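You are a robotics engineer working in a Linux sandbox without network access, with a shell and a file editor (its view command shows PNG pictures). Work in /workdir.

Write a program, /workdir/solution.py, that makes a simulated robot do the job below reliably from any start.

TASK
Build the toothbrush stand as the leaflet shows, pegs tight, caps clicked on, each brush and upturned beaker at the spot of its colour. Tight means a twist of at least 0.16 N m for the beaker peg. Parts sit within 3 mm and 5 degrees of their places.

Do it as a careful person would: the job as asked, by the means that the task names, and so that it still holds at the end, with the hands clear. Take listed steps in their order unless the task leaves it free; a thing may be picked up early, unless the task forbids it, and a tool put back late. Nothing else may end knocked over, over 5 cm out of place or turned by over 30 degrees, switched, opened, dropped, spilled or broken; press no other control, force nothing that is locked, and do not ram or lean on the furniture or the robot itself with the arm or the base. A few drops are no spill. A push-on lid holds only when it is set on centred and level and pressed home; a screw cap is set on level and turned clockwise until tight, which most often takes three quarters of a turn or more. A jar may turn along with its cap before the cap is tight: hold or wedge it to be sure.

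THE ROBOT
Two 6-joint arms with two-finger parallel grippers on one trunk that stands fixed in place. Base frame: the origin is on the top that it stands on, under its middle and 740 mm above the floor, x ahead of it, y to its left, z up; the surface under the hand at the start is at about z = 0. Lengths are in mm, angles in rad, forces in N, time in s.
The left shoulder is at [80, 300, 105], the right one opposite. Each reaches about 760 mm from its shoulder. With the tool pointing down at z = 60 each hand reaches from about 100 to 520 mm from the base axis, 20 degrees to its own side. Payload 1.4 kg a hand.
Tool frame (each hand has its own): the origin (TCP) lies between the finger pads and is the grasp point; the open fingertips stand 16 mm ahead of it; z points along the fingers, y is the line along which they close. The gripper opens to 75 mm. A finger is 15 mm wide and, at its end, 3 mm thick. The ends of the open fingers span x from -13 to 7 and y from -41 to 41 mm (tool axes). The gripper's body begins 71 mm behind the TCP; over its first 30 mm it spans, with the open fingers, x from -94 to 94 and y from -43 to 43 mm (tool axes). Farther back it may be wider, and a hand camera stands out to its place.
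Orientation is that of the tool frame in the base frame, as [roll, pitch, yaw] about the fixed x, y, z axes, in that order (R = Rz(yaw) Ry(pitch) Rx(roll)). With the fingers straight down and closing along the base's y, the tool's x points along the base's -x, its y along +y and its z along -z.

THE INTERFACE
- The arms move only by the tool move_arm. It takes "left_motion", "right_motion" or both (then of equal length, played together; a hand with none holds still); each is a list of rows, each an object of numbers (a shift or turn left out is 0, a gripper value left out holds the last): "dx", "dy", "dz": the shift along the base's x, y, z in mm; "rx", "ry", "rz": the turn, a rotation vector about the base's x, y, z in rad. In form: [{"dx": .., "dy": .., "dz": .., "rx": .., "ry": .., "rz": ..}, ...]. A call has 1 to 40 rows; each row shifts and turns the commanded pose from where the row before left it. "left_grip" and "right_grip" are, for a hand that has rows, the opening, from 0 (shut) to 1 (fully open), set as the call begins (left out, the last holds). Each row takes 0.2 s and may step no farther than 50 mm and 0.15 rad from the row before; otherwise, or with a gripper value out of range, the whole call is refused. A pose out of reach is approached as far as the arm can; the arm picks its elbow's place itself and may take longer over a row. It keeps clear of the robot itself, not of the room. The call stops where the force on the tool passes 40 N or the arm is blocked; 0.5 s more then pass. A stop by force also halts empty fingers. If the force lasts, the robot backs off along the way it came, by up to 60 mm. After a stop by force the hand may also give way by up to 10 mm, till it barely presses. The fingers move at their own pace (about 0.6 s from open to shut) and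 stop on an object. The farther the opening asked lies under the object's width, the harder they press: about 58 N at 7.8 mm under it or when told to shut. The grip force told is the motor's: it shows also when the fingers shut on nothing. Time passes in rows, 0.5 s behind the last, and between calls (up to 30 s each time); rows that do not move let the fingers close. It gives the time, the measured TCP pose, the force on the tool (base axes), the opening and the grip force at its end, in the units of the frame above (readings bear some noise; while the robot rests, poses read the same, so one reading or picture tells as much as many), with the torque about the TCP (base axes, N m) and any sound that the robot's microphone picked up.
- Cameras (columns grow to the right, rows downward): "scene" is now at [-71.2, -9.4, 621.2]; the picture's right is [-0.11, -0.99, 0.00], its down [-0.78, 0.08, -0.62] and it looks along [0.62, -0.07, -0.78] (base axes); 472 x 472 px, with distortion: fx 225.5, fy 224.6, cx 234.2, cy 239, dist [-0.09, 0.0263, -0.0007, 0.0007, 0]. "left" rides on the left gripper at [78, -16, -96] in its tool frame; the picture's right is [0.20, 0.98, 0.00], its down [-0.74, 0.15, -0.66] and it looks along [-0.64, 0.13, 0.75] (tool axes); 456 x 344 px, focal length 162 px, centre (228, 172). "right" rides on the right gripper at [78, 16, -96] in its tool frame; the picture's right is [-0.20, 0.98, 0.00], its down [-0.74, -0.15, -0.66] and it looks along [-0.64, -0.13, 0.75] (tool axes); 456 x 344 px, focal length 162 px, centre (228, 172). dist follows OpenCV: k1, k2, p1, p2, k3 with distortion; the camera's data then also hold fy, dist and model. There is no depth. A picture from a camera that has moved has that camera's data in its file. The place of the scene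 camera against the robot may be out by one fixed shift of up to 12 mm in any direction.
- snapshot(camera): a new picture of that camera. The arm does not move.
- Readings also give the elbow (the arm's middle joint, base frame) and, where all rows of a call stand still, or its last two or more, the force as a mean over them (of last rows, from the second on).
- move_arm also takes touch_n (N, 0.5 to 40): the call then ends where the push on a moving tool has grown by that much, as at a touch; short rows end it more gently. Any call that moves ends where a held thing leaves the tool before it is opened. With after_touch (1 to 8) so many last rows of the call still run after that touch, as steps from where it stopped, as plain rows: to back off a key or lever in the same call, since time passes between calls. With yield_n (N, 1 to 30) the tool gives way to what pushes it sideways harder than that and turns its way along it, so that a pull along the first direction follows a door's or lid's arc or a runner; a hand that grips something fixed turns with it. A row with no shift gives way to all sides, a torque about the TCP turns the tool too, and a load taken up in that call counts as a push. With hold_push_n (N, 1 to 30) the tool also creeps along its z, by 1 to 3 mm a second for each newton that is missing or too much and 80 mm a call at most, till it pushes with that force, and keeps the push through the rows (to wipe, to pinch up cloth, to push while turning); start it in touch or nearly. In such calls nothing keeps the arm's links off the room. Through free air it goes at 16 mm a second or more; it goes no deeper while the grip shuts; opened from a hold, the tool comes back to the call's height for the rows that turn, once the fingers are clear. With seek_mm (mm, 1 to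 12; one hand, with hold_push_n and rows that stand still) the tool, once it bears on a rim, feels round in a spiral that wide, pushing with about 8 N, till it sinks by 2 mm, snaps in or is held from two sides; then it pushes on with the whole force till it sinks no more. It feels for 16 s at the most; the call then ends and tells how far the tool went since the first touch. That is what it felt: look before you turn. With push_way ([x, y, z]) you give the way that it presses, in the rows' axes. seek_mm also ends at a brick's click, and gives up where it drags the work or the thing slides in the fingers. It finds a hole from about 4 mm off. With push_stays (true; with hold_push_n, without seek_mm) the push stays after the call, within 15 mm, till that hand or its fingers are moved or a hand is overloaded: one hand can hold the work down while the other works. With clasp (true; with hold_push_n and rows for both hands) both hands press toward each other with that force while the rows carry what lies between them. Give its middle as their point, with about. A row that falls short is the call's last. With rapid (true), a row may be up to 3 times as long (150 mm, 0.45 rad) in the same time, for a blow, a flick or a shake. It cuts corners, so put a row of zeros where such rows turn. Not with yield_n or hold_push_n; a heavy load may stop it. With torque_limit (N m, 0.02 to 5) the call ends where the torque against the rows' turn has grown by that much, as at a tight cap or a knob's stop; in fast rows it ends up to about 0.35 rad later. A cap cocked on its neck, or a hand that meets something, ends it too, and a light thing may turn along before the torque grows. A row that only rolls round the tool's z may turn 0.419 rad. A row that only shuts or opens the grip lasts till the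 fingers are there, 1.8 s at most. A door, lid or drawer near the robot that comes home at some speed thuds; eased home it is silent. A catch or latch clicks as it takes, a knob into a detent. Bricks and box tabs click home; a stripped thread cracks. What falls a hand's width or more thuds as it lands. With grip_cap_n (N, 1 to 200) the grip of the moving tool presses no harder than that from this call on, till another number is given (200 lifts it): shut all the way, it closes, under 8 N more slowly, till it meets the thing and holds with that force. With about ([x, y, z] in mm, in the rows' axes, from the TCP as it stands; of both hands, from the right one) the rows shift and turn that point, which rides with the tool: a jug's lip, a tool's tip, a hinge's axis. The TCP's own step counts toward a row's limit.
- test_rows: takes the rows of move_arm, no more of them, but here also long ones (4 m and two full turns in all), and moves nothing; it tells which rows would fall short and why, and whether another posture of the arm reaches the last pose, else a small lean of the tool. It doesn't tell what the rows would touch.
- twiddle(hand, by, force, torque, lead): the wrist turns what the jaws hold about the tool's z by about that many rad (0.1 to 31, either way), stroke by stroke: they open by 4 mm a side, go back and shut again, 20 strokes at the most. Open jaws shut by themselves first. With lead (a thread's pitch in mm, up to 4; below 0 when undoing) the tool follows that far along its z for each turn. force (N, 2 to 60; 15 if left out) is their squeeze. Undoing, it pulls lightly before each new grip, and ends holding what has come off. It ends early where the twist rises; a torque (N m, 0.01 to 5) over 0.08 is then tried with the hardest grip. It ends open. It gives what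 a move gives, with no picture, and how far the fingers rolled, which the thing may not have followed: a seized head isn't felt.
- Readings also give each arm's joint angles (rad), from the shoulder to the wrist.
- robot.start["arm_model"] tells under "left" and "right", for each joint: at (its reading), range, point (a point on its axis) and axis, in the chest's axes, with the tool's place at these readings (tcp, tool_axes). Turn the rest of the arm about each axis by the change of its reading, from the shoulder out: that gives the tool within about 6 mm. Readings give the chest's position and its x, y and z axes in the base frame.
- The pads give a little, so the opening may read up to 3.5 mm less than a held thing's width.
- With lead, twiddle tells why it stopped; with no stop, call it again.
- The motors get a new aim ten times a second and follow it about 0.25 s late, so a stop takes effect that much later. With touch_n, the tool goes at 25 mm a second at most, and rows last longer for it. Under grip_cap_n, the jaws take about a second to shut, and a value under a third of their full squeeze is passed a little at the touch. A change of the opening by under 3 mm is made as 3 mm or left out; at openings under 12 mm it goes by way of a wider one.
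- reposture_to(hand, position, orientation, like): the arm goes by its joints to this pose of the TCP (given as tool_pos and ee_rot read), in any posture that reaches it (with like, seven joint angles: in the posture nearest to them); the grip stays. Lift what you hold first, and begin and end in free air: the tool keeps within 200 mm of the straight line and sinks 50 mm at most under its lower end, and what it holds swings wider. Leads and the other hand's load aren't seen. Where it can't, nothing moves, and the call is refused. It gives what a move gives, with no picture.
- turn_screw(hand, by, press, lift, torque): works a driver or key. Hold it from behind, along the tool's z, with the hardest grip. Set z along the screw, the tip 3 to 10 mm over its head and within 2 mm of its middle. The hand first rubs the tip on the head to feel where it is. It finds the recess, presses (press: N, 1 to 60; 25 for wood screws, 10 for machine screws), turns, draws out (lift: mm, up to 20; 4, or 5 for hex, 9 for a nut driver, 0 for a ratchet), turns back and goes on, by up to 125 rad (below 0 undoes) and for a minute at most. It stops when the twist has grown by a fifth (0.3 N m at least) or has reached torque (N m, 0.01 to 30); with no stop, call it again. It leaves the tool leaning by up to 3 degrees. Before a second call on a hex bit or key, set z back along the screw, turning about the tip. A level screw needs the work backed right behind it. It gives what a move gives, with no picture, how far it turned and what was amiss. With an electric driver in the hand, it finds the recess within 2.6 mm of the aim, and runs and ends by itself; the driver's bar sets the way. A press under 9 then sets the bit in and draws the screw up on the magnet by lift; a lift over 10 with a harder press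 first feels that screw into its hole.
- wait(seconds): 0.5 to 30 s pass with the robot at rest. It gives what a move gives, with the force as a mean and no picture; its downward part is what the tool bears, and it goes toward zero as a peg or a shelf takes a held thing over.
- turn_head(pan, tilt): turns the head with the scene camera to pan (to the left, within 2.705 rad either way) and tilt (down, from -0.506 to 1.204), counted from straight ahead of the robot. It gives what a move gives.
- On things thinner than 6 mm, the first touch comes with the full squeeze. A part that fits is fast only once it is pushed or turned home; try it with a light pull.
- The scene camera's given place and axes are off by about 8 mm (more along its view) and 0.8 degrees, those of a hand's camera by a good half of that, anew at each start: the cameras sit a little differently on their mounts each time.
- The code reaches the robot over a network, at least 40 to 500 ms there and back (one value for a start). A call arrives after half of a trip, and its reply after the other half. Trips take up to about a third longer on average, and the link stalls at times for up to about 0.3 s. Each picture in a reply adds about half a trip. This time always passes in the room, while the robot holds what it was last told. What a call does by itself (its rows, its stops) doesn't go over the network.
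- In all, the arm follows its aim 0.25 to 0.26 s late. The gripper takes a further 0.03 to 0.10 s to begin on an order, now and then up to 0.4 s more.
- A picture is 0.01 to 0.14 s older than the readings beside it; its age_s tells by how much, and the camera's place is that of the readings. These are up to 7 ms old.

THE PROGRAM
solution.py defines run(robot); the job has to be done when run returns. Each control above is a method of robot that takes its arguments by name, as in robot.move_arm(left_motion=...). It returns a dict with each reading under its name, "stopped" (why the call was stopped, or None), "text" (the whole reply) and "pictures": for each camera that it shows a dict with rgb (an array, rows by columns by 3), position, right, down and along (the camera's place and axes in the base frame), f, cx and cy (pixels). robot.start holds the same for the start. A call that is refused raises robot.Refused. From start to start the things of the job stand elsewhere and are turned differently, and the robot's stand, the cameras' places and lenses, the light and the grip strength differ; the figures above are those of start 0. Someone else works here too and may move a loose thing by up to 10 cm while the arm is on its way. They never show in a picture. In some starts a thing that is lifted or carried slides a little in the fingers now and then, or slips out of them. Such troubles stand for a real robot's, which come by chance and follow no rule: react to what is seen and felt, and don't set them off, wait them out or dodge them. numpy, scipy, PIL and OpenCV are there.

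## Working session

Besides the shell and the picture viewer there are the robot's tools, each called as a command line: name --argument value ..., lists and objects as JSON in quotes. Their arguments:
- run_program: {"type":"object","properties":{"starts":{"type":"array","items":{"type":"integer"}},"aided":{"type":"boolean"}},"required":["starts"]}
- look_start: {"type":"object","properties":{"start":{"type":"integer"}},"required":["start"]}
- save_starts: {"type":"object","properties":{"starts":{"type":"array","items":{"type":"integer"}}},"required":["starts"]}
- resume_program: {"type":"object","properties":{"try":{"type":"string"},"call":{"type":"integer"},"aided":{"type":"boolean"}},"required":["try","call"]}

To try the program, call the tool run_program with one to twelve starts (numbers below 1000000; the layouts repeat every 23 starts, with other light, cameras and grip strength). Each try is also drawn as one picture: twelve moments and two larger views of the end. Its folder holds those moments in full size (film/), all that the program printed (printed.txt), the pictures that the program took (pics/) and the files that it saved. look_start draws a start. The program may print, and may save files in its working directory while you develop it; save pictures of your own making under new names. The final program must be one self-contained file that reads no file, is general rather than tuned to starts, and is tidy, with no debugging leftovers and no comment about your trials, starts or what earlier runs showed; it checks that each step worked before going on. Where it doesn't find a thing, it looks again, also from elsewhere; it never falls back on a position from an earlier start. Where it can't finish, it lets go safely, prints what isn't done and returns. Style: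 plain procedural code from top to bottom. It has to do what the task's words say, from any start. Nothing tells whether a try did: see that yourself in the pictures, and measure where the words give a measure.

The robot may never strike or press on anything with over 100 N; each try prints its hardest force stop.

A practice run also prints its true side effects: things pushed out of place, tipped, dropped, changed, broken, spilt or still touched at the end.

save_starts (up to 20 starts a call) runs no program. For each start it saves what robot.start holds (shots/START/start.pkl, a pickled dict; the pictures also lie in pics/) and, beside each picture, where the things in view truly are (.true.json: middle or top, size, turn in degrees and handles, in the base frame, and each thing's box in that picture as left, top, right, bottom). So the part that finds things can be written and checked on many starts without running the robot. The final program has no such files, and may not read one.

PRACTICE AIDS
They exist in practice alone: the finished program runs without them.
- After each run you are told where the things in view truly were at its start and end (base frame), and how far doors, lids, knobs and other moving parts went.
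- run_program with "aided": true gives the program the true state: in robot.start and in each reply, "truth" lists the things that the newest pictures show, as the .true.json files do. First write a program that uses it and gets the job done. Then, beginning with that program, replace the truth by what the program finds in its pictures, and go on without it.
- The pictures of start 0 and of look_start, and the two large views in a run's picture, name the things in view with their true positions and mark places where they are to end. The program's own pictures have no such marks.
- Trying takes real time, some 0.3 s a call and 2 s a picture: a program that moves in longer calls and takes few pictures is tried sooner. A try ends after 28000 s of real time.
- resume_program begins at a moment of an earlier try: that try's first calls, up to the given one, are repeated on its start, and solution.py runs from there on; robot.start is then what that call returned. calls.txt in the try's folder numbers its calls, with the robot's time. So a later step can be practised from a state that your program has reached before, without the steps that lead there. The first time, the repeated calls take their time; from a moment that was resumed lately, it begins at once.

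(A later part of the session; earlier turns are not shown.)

```bash
cd /workdir; cat > /tmp/e1.py <<'EOF'
import sys; sys.path.insert(0,'/workdir/dev')
from ed import sub
sub('g_plan','''    return room.min(1)
''','''    outreach = np.sin(np.cumsum(joints[:, 1:4], 1) - [0, CRANK, 0]) @ [UPPER_ARM, FOREARM, WRIST]
    return np.minimum(room.min(1), outreach - 30)
''')
sub('g_plan','''    """The least distance of the arm and its load from everything else, up to SIGHT. Large parts count as padded."""
''','''    """The least distance of the arm and its load from everything else, up to SIGHT.

    Large parts count as padded, and the wrist has to stay ahead of the shoulder's axis.
    """
''')
EOF
python /tmp/e1.py; python dev/build.py setbacks=6
```

```text
(no output)
```

run_program --starts '[1,2,4,6]'

```text
start 1: the program ran to its end; ended at 1347 s after 586 calls; force stops 0; side effects: stand pink is still touched; picture: runs/026_start1/film.png
truly, at the start (base frame, mm): drip dish middle [450.0, 70.0, 10.0], turned 63.0 degrees; brush bridge middle [450.0, -171.0, 6.0], turned -60.0 degrees; bamboo post middle [378.0, 193.0, 65.0], turned -90.0 degrees; bamboo post middle [378.0, 137.0, 65.0], turned -90.0 degrees; green beaker middle [293.0, -606.0, 43.0], turned -120.0 degrees; orange beaker middle [216.0, -361.0, 43.0], turned -138.0 degrees; red toothbrush middle [365.0, -405.0, 97.0], turned -90.0 degrees; yellow toothbrush middle [365.0, -485.0, 97.0], turned -90.0 degrees; pink toothbrush middle [365.0, -365.0, 97.0], turned -90.0 degrees; black toothbrush middle [365.0, -445.0, 97.0], turned -90.0 degrees; post cap middle [284.0, 155.0, 9.0], turned -88.0 degrees; beaker peg middle [205.0, 370.0, 16.0], turned -170.0 degrees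; post cap middle [143.0, 222.0, 9.0], turned -115.0 degrees; beaker peg middle [325.0, 313.0, 16.0], turned -108.0 degrees; mouthwash bottle middle [703.0, 420.0, 107.0], turned -95.0 degrees; lid middle [703.0, 420.0, 202.0], turned -95.0 degrees
truly, at the end (base frame, mm): drip dish middle [257.0, -110.0, 24.0], turned 90.0 degrees; brush bridge middle [258.0, -110.0, 106.0], turned 90.0 degrees; bamboo post middle [258.0, -196.0, 65.0], turned 180.0 degrees; bamboo post middle [258.0, -24.0, 65.0], turned -90.0 degrees; green beaker middle [255.0, 36.0, 76.0], turned -13.0 degrees; orange beaker middle [257.0, -254.0, 76.0], turned -137.0 degrees; red toothbrush middle [365.0, -405.0, 97.0], turned -90.0 degrees; yellow toothbrush middle [252.0, -93.0, 110.0], turned -74.0 degrees; pink toothbrush middle [360.0, -364.0, 130.0], turned -88.0 degrees; black toothbrush middle [355.0, -120.0, 6.0], turned -161.0 degrees; post cap middle [258.0, -24.0, 122.0], turned -13.0 degrees; post cap middle [258.0, -196.0, 122.0], turned 79.0 degrees; stand foot middle [258.0, -110.0, 16.0], turned -90.0 degrees; leaflet middle [670.0, -171.0, 133.0], turned -89.0 degrees; shower gel bottle flip lid middle [703.0, -640.0, 180.0], turned to -0.0 degrees (shut 0.0, open 150.0)
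truly, parts that move: shower gel bottle flip lid turns from 0 (shut) to 150 (open) degrees: -0 at the start, -0 to -0 on the way, -0 at the end
back 528.3950085447386
move dish white left tilt 7 cost 7.6 [ 253. -110.   15.] t=67
placed dish white [ 0.1 -0.5 -0.1] 0.006 yaw 0.01 q 0.94 t=120
move post wood left tilt 0 cost 5.6 [253. -24.   8.] t=120
placed post wood [ 0.   0.1 -0. ] 0.005 yaw 0.01 q 0.96 t=157
move post wood left tilt 30 cost 6.1 [ 252. -196.    8.] t=157
placed post wood [-0.   0.5  0.1] 0.003 yaw -1.57 q 1.00 t=194
move bridge wood right tilt 0 cost 6.7 [ 253. -110.  101.] t=194
placed bridge wood [ 0.  -0.4  0.1] 0.005 yaw 3.13 q 0.96 t=263
move cap dark left tilt -15 cost 7.3 [253. -24. 113.] t=263
clicked True -1.4
move cap dark left tilt -30 cost 14.2 [150.  70.   0.] t=316
move cap dark right tilt 7 cost 7.4 [ 252. -196.  113.] t=354
clicked True -2.6
move peg white left tilt 60 cost 14.8 [390.  40.   0.] t=438
move peg white left tilt 0 cost 8.5 [253.  36.  21.] t=483
move peg white left tilt 68 cost 15.8 [ 420. -170.    0.] t=669
move peg white right tilt 0 cost 9.4 [ 252. -255.   20.] t=708
move beaker green right tilt 15 cost 6.2 [253.  35.  33.] t=944
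placed beaker green [-1.5  1.9 -0.4] 0.027 yaw -0.79 q 0.91 t=993
placed beaker green [-1.5  1.6 -0.5] 0.020 yaw -0.78 q 0.95 t=997
move beaker orange right tilt 22 cost 6.8 [ 251. -255.   33.] t=997
placed beaker orange [-0.4  0.2  0.5] 0.026 yaw -2.09 q 0.98 t=1038
move brush yellow right tilt 60 cost 7.5 [252. -92.  27.] t=1038
placed brush yellow [-8.8 -4.5 -1.1] 0.014 yaw 0.19 q 0.94 t=1128
placed brush yellow [-3.7 -3.8 -1. ] 0.023 yaw 0.21 q 0.93 t=1133
Setback: the brush does not sit right
move brush yellow right tilt 30 cost 6.8 [252. -92.  27.] t=1133
placed brush yellow [-5.5  1.2  0. ] 0.038 yaw 0.04 q 0.89 t=1186
placed brush yellow [-3.5  0.9 -0.2] 0.022 yaw 0.07 q 0.77 t=1189
move brush dark right tilt 68 cost 8.3 [ 252. -164.   27.] t=1189
Setback: the brush is not where it was set down
move brush pink right tilt 75 cost 8.9 [ 252. -128.   27.] t=1274
Setback: out of the right arm's reach
Setback: out of the right arm's reach
Setback: out of the right arm's reach
Setback: out of the right arm's reach
ABORT
END t=1346 cpu=79

start 2: the program ran to its end; ended at 1536 s after 730 calls; force stops 0; side effects: stand red is still touched; picture: runs/026_start2/film.png
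truly, at the start (base frame, mm): drip dish middle [156.0, 55.0, 10.0], turned 87.0 degrees; brush bridge middle [388.0, 27.0, 6.0], turned 60.0 degrees; bamboo post middle [378.0, 243.0, 65.0], turned -90.0 degrees; bamboo post middle [378.0, 187.0, 65.0], turned -90.0 degrees; green beaker middle [340.0, -513.0, 43.0], turned -80.0 degrees; orange beaker middle [151.0, -228.0, 43.0], turned 4.0 degrees; red toothbrush middle [365.0, -355.0, 97.0], turned -90.0 degrees; yellow toothbrush middle [365.0, -435.0, 97.0], turned -90.0 degrees; pink toothbrush middle [365.0, -315.0, 97.0], turned -90.0 degrees; black toothbrush middle [365.0, -395.0, 97.0], turned -90.0 degrees; post cap middle [318.0, 180.0, 9.0], turned 40.0 degrees; beaker peg middle [300.0, 259.0, 16.0], turned 50.0 degrees; post cap middle [125.0, 158.0, 9.0], turned 66.0 degrees; beaker peg middle [425.0, 337.0, 16.0], turned -144.0 degrees; mouthwash bottle middle [703.0, 470.0, 107.0], turned -95.0 degrees; lid middle [703.0, 470.0, 202.0], turned -95.0 degrees
truly, at the end (base frame, mm): brush bridge middle [258.0, -60.0, 106.0], turned 90.0 degrees; bamboo post middle [258.0, -146.0, 65.0], turned -180.0 degrees; green beaker middle [255.0, 87.0, 76.0], turned -2.0 degrees; orange beaker middle [259.0, -204.0, 76.0], turned 45.0 degrees; red toothbrush middle [253.0, -9.0, 210.0], turned -91.0 degrees; yellow toothbrush middle [256.0, -43.0, 110.0], turned -90.0 degrees; pink toothbrush middle [257.0, -80.0, 110.0], turned -88.0 degrees; black toothbrush middle [257.0, -117.0, 110.0], turned -71.0 degrees; post cap middle [258.0, -146.0, 121.0], turned 11.0 degrees; beaker peg middle [258.0, -205.0, 68.0], turned -96.0 degrees; stand foot middle [258.0, -60.0, 16.0], turned -90.0 degrees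; leaflet middle [608.0, -53.0, 133.0], turned -80.0 degrees
truly, parts that move: shower gel bottle flip lid turns from 0 (shut) to 150 (open) degrees: -0 at the start, -0 to -0 on the way, -0 at the end
ced post wood [0.2 0.  0.3] 0.003 yaw 0.01 q 0.93 t=153
move post wood left tilt 22 cost 5.9 [ 258. -143.    7.] t=153
placed post wood [-0.1  0.4  0.1] 0.004 yaw -1.57 q 0.98 t=197
move bridge wood left tilt 7 cost 6.8 [259. -58. 101.] t=197
placed bridge wood [ 0.1  0.5 -0.6] 0.002 yaw -3.14 q 0.96 t=241
move cap dark left tilt 0 cost 7.3 [260.  28. 113.] t=241
clicked True -2.7
move cap dark right tilt 30 cost 7.9 [ 258. -144.  113.] t=285
clicked True -0.4
move peg white left tilt -52 cost 15.1 [300. 280.   0.] t=348
moved peg [306. 262.  17.] [241. 187.  16.]
Setback: the peg lies elsewhere than thought
move peg white left tilt -45 cost 15.1 [240. 280.   0.] t=368
Setback: the peg slipped out of the fingers
move peg white left tilt 75 cost 21.2 [309. 204.  14.] t=396
move peg white left tilt 52 cost 14.8 [150. -20.   0.] t=437
move peg white left tilt 0 cost 8.4 [261.  88.  21.] t=470
move peg white left tilt 75 cost 21.0 [196. 172.  14.] t=641
move peg white left tilt 68 cost 14.8 [ 150. -140.    0.] t=673
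move peg white right tilt 0 cost 8.4 [ 257. -203.   20.] t=706
move beaker green right tilt 30 cost 7.2 [261.  88.  33.] t=897
placed beaker green [ 1.9  3.  -0. ] 0.032 yaw 2.10 q 0.94 t=962
placed beaker green [ 1.9  2.5 -0.2] 0.021 yaw 2.10 q 1.00 t=968
Setback: the beaker does not sit right
move beaker green left tilt 7 cost 6.8 [260.  88.  33.] t=968
placed beaker green [-1.3  0.6 -1.5] 0.029 yaw 2.08 q 0.93 t=1012
move beaker orange left tilt 52 cost 8.6 [ 257. -203.   32.] t=1012
placed beaker orange [ 1.2 -1.8 -1.2] 0.026 yaw 2.88 q 0.93 t=1048
move brush yellow right tilt 60 cost 7.4 [259. -39.  27.] t=1048
placed brush yellow [-4.8 -0.6 -1.8] 0.044 yaw -0.10 q 0.95 t=1104
placed brush yellow [-4.4  0.8 -1.7] 0.041 yaw -0.10 q 0.86 t=1109
Setback: the brush does not sit right
move brush yellow right tilt 30 cost 6.9 [259. -39.  27.] t=1109
placed brush yellow [-0.6 -0.6  0.1] 0.009 yaw -0.01 q 0.91 t=1149
move brush dark right tilt 60 cost 7.8 [ 258. -112.   27.] t=1149
placed brush dark [-6.5 -5.2 -1.1] 0.020 yaw 0.27 q 0.95 t=1233
placed brush dark [-3.5 -2.7 -1. ] 0.031 yaw 0.25 q 0.96 t=1238
move brush pink right tilt 75 cost 9.1 [259. -76.  27.] t=1238
placed brush pink [-8.2 -1.5 -3.9] 0.028 yaw 0.02 q 0.90 t=1342
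placed brush pink [-1.  -1.9 -3.5] 0.012 yaw 0.05 q 0.81 t=1349
Setback: the brush does not sit right
move brush red right tilt 68 cost 8.3 [260.  -4.  27.] t=1349
Setback: the brush does not go in
ABORT
END t=1536 cpu=114

start 4: the program ran to its end; ended at 1352 s after 647 calls; force stops 0; side effects: stand pink is still touched; picture: runs/026_start4/film.png
truly, at the start (base frame, mm): drip dish middle [472.0, 175.0, 10.0], turned 97.0 degrees; brush bridge middle [154.0, -294.0, 6.0], turned -95.0 degrees; bamboo post middle [378.0, 243.0, 65.0], turned -90.0 degrees; bamboo post middle [378.0, 187.0, 65.0], turned -90.0 degrees; green beaker middle [248.0, -439.0, 43.0], turned 159.0 degrees; orange beaker middle [269.0, -347.0, 43.0], turned -136.0 degrees; red toothbrush middle [365.0, -355.0, 97.0], turned -90.0 degrees; yellow toothbrush middle [365.0, -435.0, 97.0], turned -90.0 degrees; pink toothbrush middle [365.0, -315.0, 97.0], turned -90.0 degrees; black toothbrush middle [365.0, -395.0, 97.0], turned -90.0 degrees; post cap middle [351.0, 55.0, 9.0], turned 62.0 degrees; beaker peg middle [271.0, 399.0, 16.0], turned -99.0 degrees; post cap middle [93.0, 178.0, 9.0], turned 59.0 degrees; beaker peg middle [392.0, 308.0, 16.0], turned -21.0 degrees; mouthwash bottle middle [703.0, 470.0, 107.0], turned -95.0 degrees; lid middle [703.0, 470.0, 202.0], turned -95.0 degrees
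truly, at the end (base frame, mm): drip dish middle [257.0, -60.0, 24.0], turned 90.0 degrees; brush bridge middle [257.0, -60.0, 106.0], turned -90.0 degrees; bamboo post middle [258.0, -146.0, 65.0], turned 180.0 degrees; bamboo post middle [258.0, 26.0, 65.0], turned -90.0 degrees; green beaker middle [255.0, 85.0, 76.0], turned -48.0 degrees; orange beaker middle [256.0, -205.0, 76.0], turned -67.0 degrees; red toothbrush middle [252.0, -3.0, 110.0], turned -105.0 degrees; yellow toothbrush middle [254.0, -42.0, 110.0], turned -66.0 degrees; pink toothbrush middle [253.0, -80.0, 212.0], turned -89.0 degrees; black toothbrush middle [254.0, -116.0, 110.0], turned -68.0 degrees; post cap middle [258.0, 26.0, 121.0], turned -33.0 degrees; post cap middle [258.0, -146.0, 121.0], turned 148.0 degrees; stand foot middle [258.0, -60.0, 16.0], turned -90.0 degrees; leaflet middle [636.0, -119.0, 133.0], turned -98.0 degrees
truly, parts that move: shower gel bottle flip lid turns from 0 (shut) to 150 (open) degrees: -0 at the start, -0 to -0 on the way, -0 at the end
   7.] t=128
placed post wood [ 0.1 -0.4 -0.4] 0.005 yaw -1.57 q 0.98 t=176
move bridge wood right tilt -15 cost 16.7 [ 420. -110.    0.] t=176
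Setback: the right arm was stopped on its way
move bridge wood left tilt 45 cost 17.6 [ 420. -140.    0.] t=190
move bridge wood right tilt 0 cost 6.8 [256. -57. 100.] t=230
placed bridge wood [-0.1  0.8 -0.3] 0.003 yaw 0.00 q 0.98 t=272
move cap dark left tilt -7 cost 7.4 [256.  29. 113.] t=272
clicked True -2.1
move cap dark right tilt 38 cost 15.0 [480. -80.   0.] t=315
Setback: the fingers did not close on the cap
move cap dark left tilt -30 cost 15.6 [360.  10.   0.] t=355
move cap dark right tilt 7 cost 7.2 [ 256. -143.  113.] t=402
clicked True -2.5
move peg white left tilt -45 cost 15.0 [360. 100.   0.] t=444
move peg white left tilt 0 cost 8.4 [255.  88.  21.] t=484
move peg white left tilt 52 cost 14.6 [150. -80.   0.] t=652
move peg white right tilt 0 cost 8.3 [ 255. -202.   21.] t=694
move beaker green right tilt 22 cost 6.5 [255.  88.  33.] t=877
placed beaker green [-2.   0.3  0.2] 0.032 yaw 1.05 q 0.88 t=940
move beaker orange right tilt 30 cost 6.9 [ 255. -202.   33.] t=940
placed beaker orange [ 2.   2.8 -0.3] 0.027 yaw 2.62 q 0.91 t=988
placed beaker orange [ 2.3  2.4 -0.6] 0.021 yaw 2.62 q 0.89 t=991
Setback: the beaker does not sit right
move beaker orange right tilt 22 cost 7.3 [ 255. -202.   33.] t=991
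placed beaker orange [ 0.7  2.8 -0.8] 0.027 yaw 2.88 q 0.91 t=1028
placed beaker orange [ 1.1  2.3 -1.1] 0.020 yaw 2.88 q 0.90 t=1031
Setback: the beaker does not sit right
move beaker orange right tilt 22 cost 7.3 [ 255. -202.   33.] t=1031
placed beaker orange [-0.6  1.6 -0.5] 0.016 yaw -3.14 q 0.91 t=1068
move brush yellow right tilt 60 cost 7.4 [255. -39.  27.] t=1068
placed brush yellow [-3.4 -2.4 -2.2] 0.047 yaw 0.27 q 0.94 t=1137
move brush dark right tilt 60 cost 7.8 [ 255. -111.   28.] t=1137
placed brush dark [-1.7 -0.5 -0.8] 0.065 yaw 0.19 q 0.92 t=1181
move brush red right tilt 75 cost 9.2 [255.  -3.  28.] t=1181
placed brush red [-8.6 -0.1 -3.6] 0.028 yaw 0.03 q 0.96 t=1239
placed brush red [-4.4 -1.8 -3. ] 0.030 yaw 0.03 q 0.97 t=1244
Setback: the brush does not sit right
move brush red left tilt 52 cost 9.0 [256.  -3.  27.] t=1244
placed brush red [-4.6 -1.5  0.1] 0.052 yaw -0.08 q 0.89 t=1304
placed brush red [-2.9  2.4 -1. ] 0.002 yaw -0.09 q 0.73 t=1310
move brush pink right tilt 75 cost 8.8 [255. -75.  27.] t=1310
Setback: out of the right arm's reach
ABORT
END t=1352 cpu=100

start 6: the program ran to its end; ended at 1219 s after 600 calls; force stops 0; side effects: none; picture: runs/026_start6/film.png
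truly, at the start (base frame, mm): drip dish middle [119.0, -61.0, 10.0], turned -117.0 degrees; brush bridge middle [347.0, -109.0, 6.0], turned -90.0 degrees; bamboo post middle [378.0, 243.0, 65.0], turned -90.0 degrees; bamboo post middle [378.0, 187.0, 65.0], turned -90.0 degrees; green beaker middle [207.0, -531.0, 43.0], turned 66.0 degrees; orange beaker middle [151.0, -224.0, 43.0], turned 27.0 degrees; red toothbrush middle [365.0, -355.0, 97.0], turned -90.0 degrees; yellow toothbrush middle [365.0, -435.0, 97.0], turned -90.0 degrees; pink toothbrush middle [365.0, -315.0, 97.0], turned -90.0 degrees; black toothbrush middle [365.0, -395.0, 97.0], turned -90.0 degrees; post cap middle [172.0, 104.0, 9.0], turned 157.0 degrees; beaker peg middle [264.0, 248.0, 16.0], turned 0.0 degrees; post cap middle [215.0, 169.0, 9.0], turned -82.0 degrees; beaker peg middle [169.0, 369.0, 16.0], turned 132.0 degrees; mouthwash bottle middle [703.0, 470.0, 107.0], turned -95.0 degrees; leaflet middle [518.0, -68.0, 133.0], turned -86.0 degrees
truly, at the end (base frame, mm): drip dish middle [259.0, -59.0, 24.0], turned -90.0 degrees; brush bridge middle [259.0, -59.0, 106.0], turned -90.0 degrees; bamboo post middle [259.0, -146.0, 65.0], turned 180.0 degrees; bamboo post middle [259.0, 26.0, 65.0], turned -90.0 degrees; green beaker middle [257.0, 85.0, 76.0], turned -139.0 degrees; orange beaker middle [257.0, -205.0, 76.0], turned 68.0 degrees; red toothbrush middle [256.0, -2.0, 107.0], turned -105.0 degrees; yellow toothbrush middle [256.0, -41.0, 110.0], turned -88.0 degrees; pink toothbrush middle [365.0, -315.0, 97.0], turned -90.0 degrees; black toothbrush middle [258.0, -115.0, 110.0], turned -67.0 degrees; post cap middle [258.0, -146.0, 121.0], turned 76.0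 degrees; post cap middle [259.0, 26.0, 121.0], turned -57.0 degrees; stand foot middle [259.0, -60.0, 16.0], turned -90.0 degrees; leaflet middle [518.0, -68.0, 133.0], turned -86.0 degrees
truly, parts that move: shower gel bottle flip lid turns from 0 (shut) to 150 (open) degrees: -0 at the start, -0 to -0 on the way, -0 at the end
back 521.7045563974614
move dish white left tilt 0 cost 7.3 [254. -61.  14.] t=55
placed dish white [-0.2  0.5  0.7] 0.004 yaw -3.14 q 0.92 t=99
move post wood left tilt 0 cost 5.6 [254.  25.   7.] t=99
placed post wood [0.3 0.2 0.1] 0.006 yaw 0.00 q 0.96 t=143
move post wood left tilt 22 cost 5.9 [ 254. -147.    7.] t=143
placed post wood [-0.2 -0.1  0.1] 0.004 yaw -1.58 q 0.96 t=187
move bridge wood left tilt 15 cost 7.0 [254. -61. 101.] t=187
placed bridge wood [0.1 1.6 0.4] 0.010 yaw 0.01 q 0.97 t=237
move cap dark left tilt 0 cost 7.2 [255.  25. 113.] t=237
clicked True -1.7
move cap dark right tilt 0 cost 7.5 [ 254. -147.  112.] t=275
moved foot [255. -61.  12.] [253. -61.  11.]
clicked True -2.3
move peg white left tilt -98 cost 21.0 [292. 388.  14.] t=325
moved peg [163. 373.  17.] [167. 371.  16.]
move peg white left tilt 52 cost 14.6 [150.  10.   0.] t=363
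move peg white right tilt 0 cost 8.4 [ 254. -206.   21.] t=399
move peg white left tilt 52 cost 14.8 [150. -50.   0.] t=589
moved peg [166. 370.  17.] [229. 360.  16.]
Setback: the peg lies elsewhere than thought
move peg white left tilt 68 cost 14.8 [150. -50.   0.] t=607
move peg white left tilt 0 cost 8.4 [255.  85.  20.] t=645
move beaker green right tilt 22 cost 6.5 [255.  85.  32.] t=814
placed beaker green [-1.5  0.3 -0.1] 0.032 yaw -2.36 q 0.92 t=863
move beaker orange left tilt 52 cost 8.9 [ 254. -206.   33.] t=863
placed beaker orange [-1.  -3.7 -2.1] 0.035 yaw -2.88 q 0.87 t=921
placed beaker orange [ 0.1  0.9 -1.9] 0.029 yaw -2.87 q 0.97 t=931
move brush yellow right tilt 60 cost 7.4 [254. -43.  27.] t=931
placed brush yellow [-4.6 -4.1 -1.4] 0.033 yaw -0.07 q 0.92 t=978
placed brush yellow [-3.3 -1.8 -1.6] 0.024 yaw -0.03 q 0.85 t=982
move brush dark right tilt 60 cost 7.8 [ 254. -115.   27.] t=982
placed brush dark [-4.8 -1.5 -1.2] 0.018 yaw 0.36 q 0.95 t=1042
placed brush dark [-1.6 -0.  -1. ] 0.012 yaw 0.37 q 0.86 t=1046
move brush red right tilt 75 cost 9.4 [255.  -7.  27.] t=1046
Setback: out of the right arm's reach
Setback: no clear way for the right arm
Setback: no clear way for the right arm
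Setback: no clear way for the right arm
move brush red left tilt 60 cost 7.5 [255.  -7.  27.] t=1205
Setback: the brush is not where it was
ABORT
END t=1219 cpu=110
```

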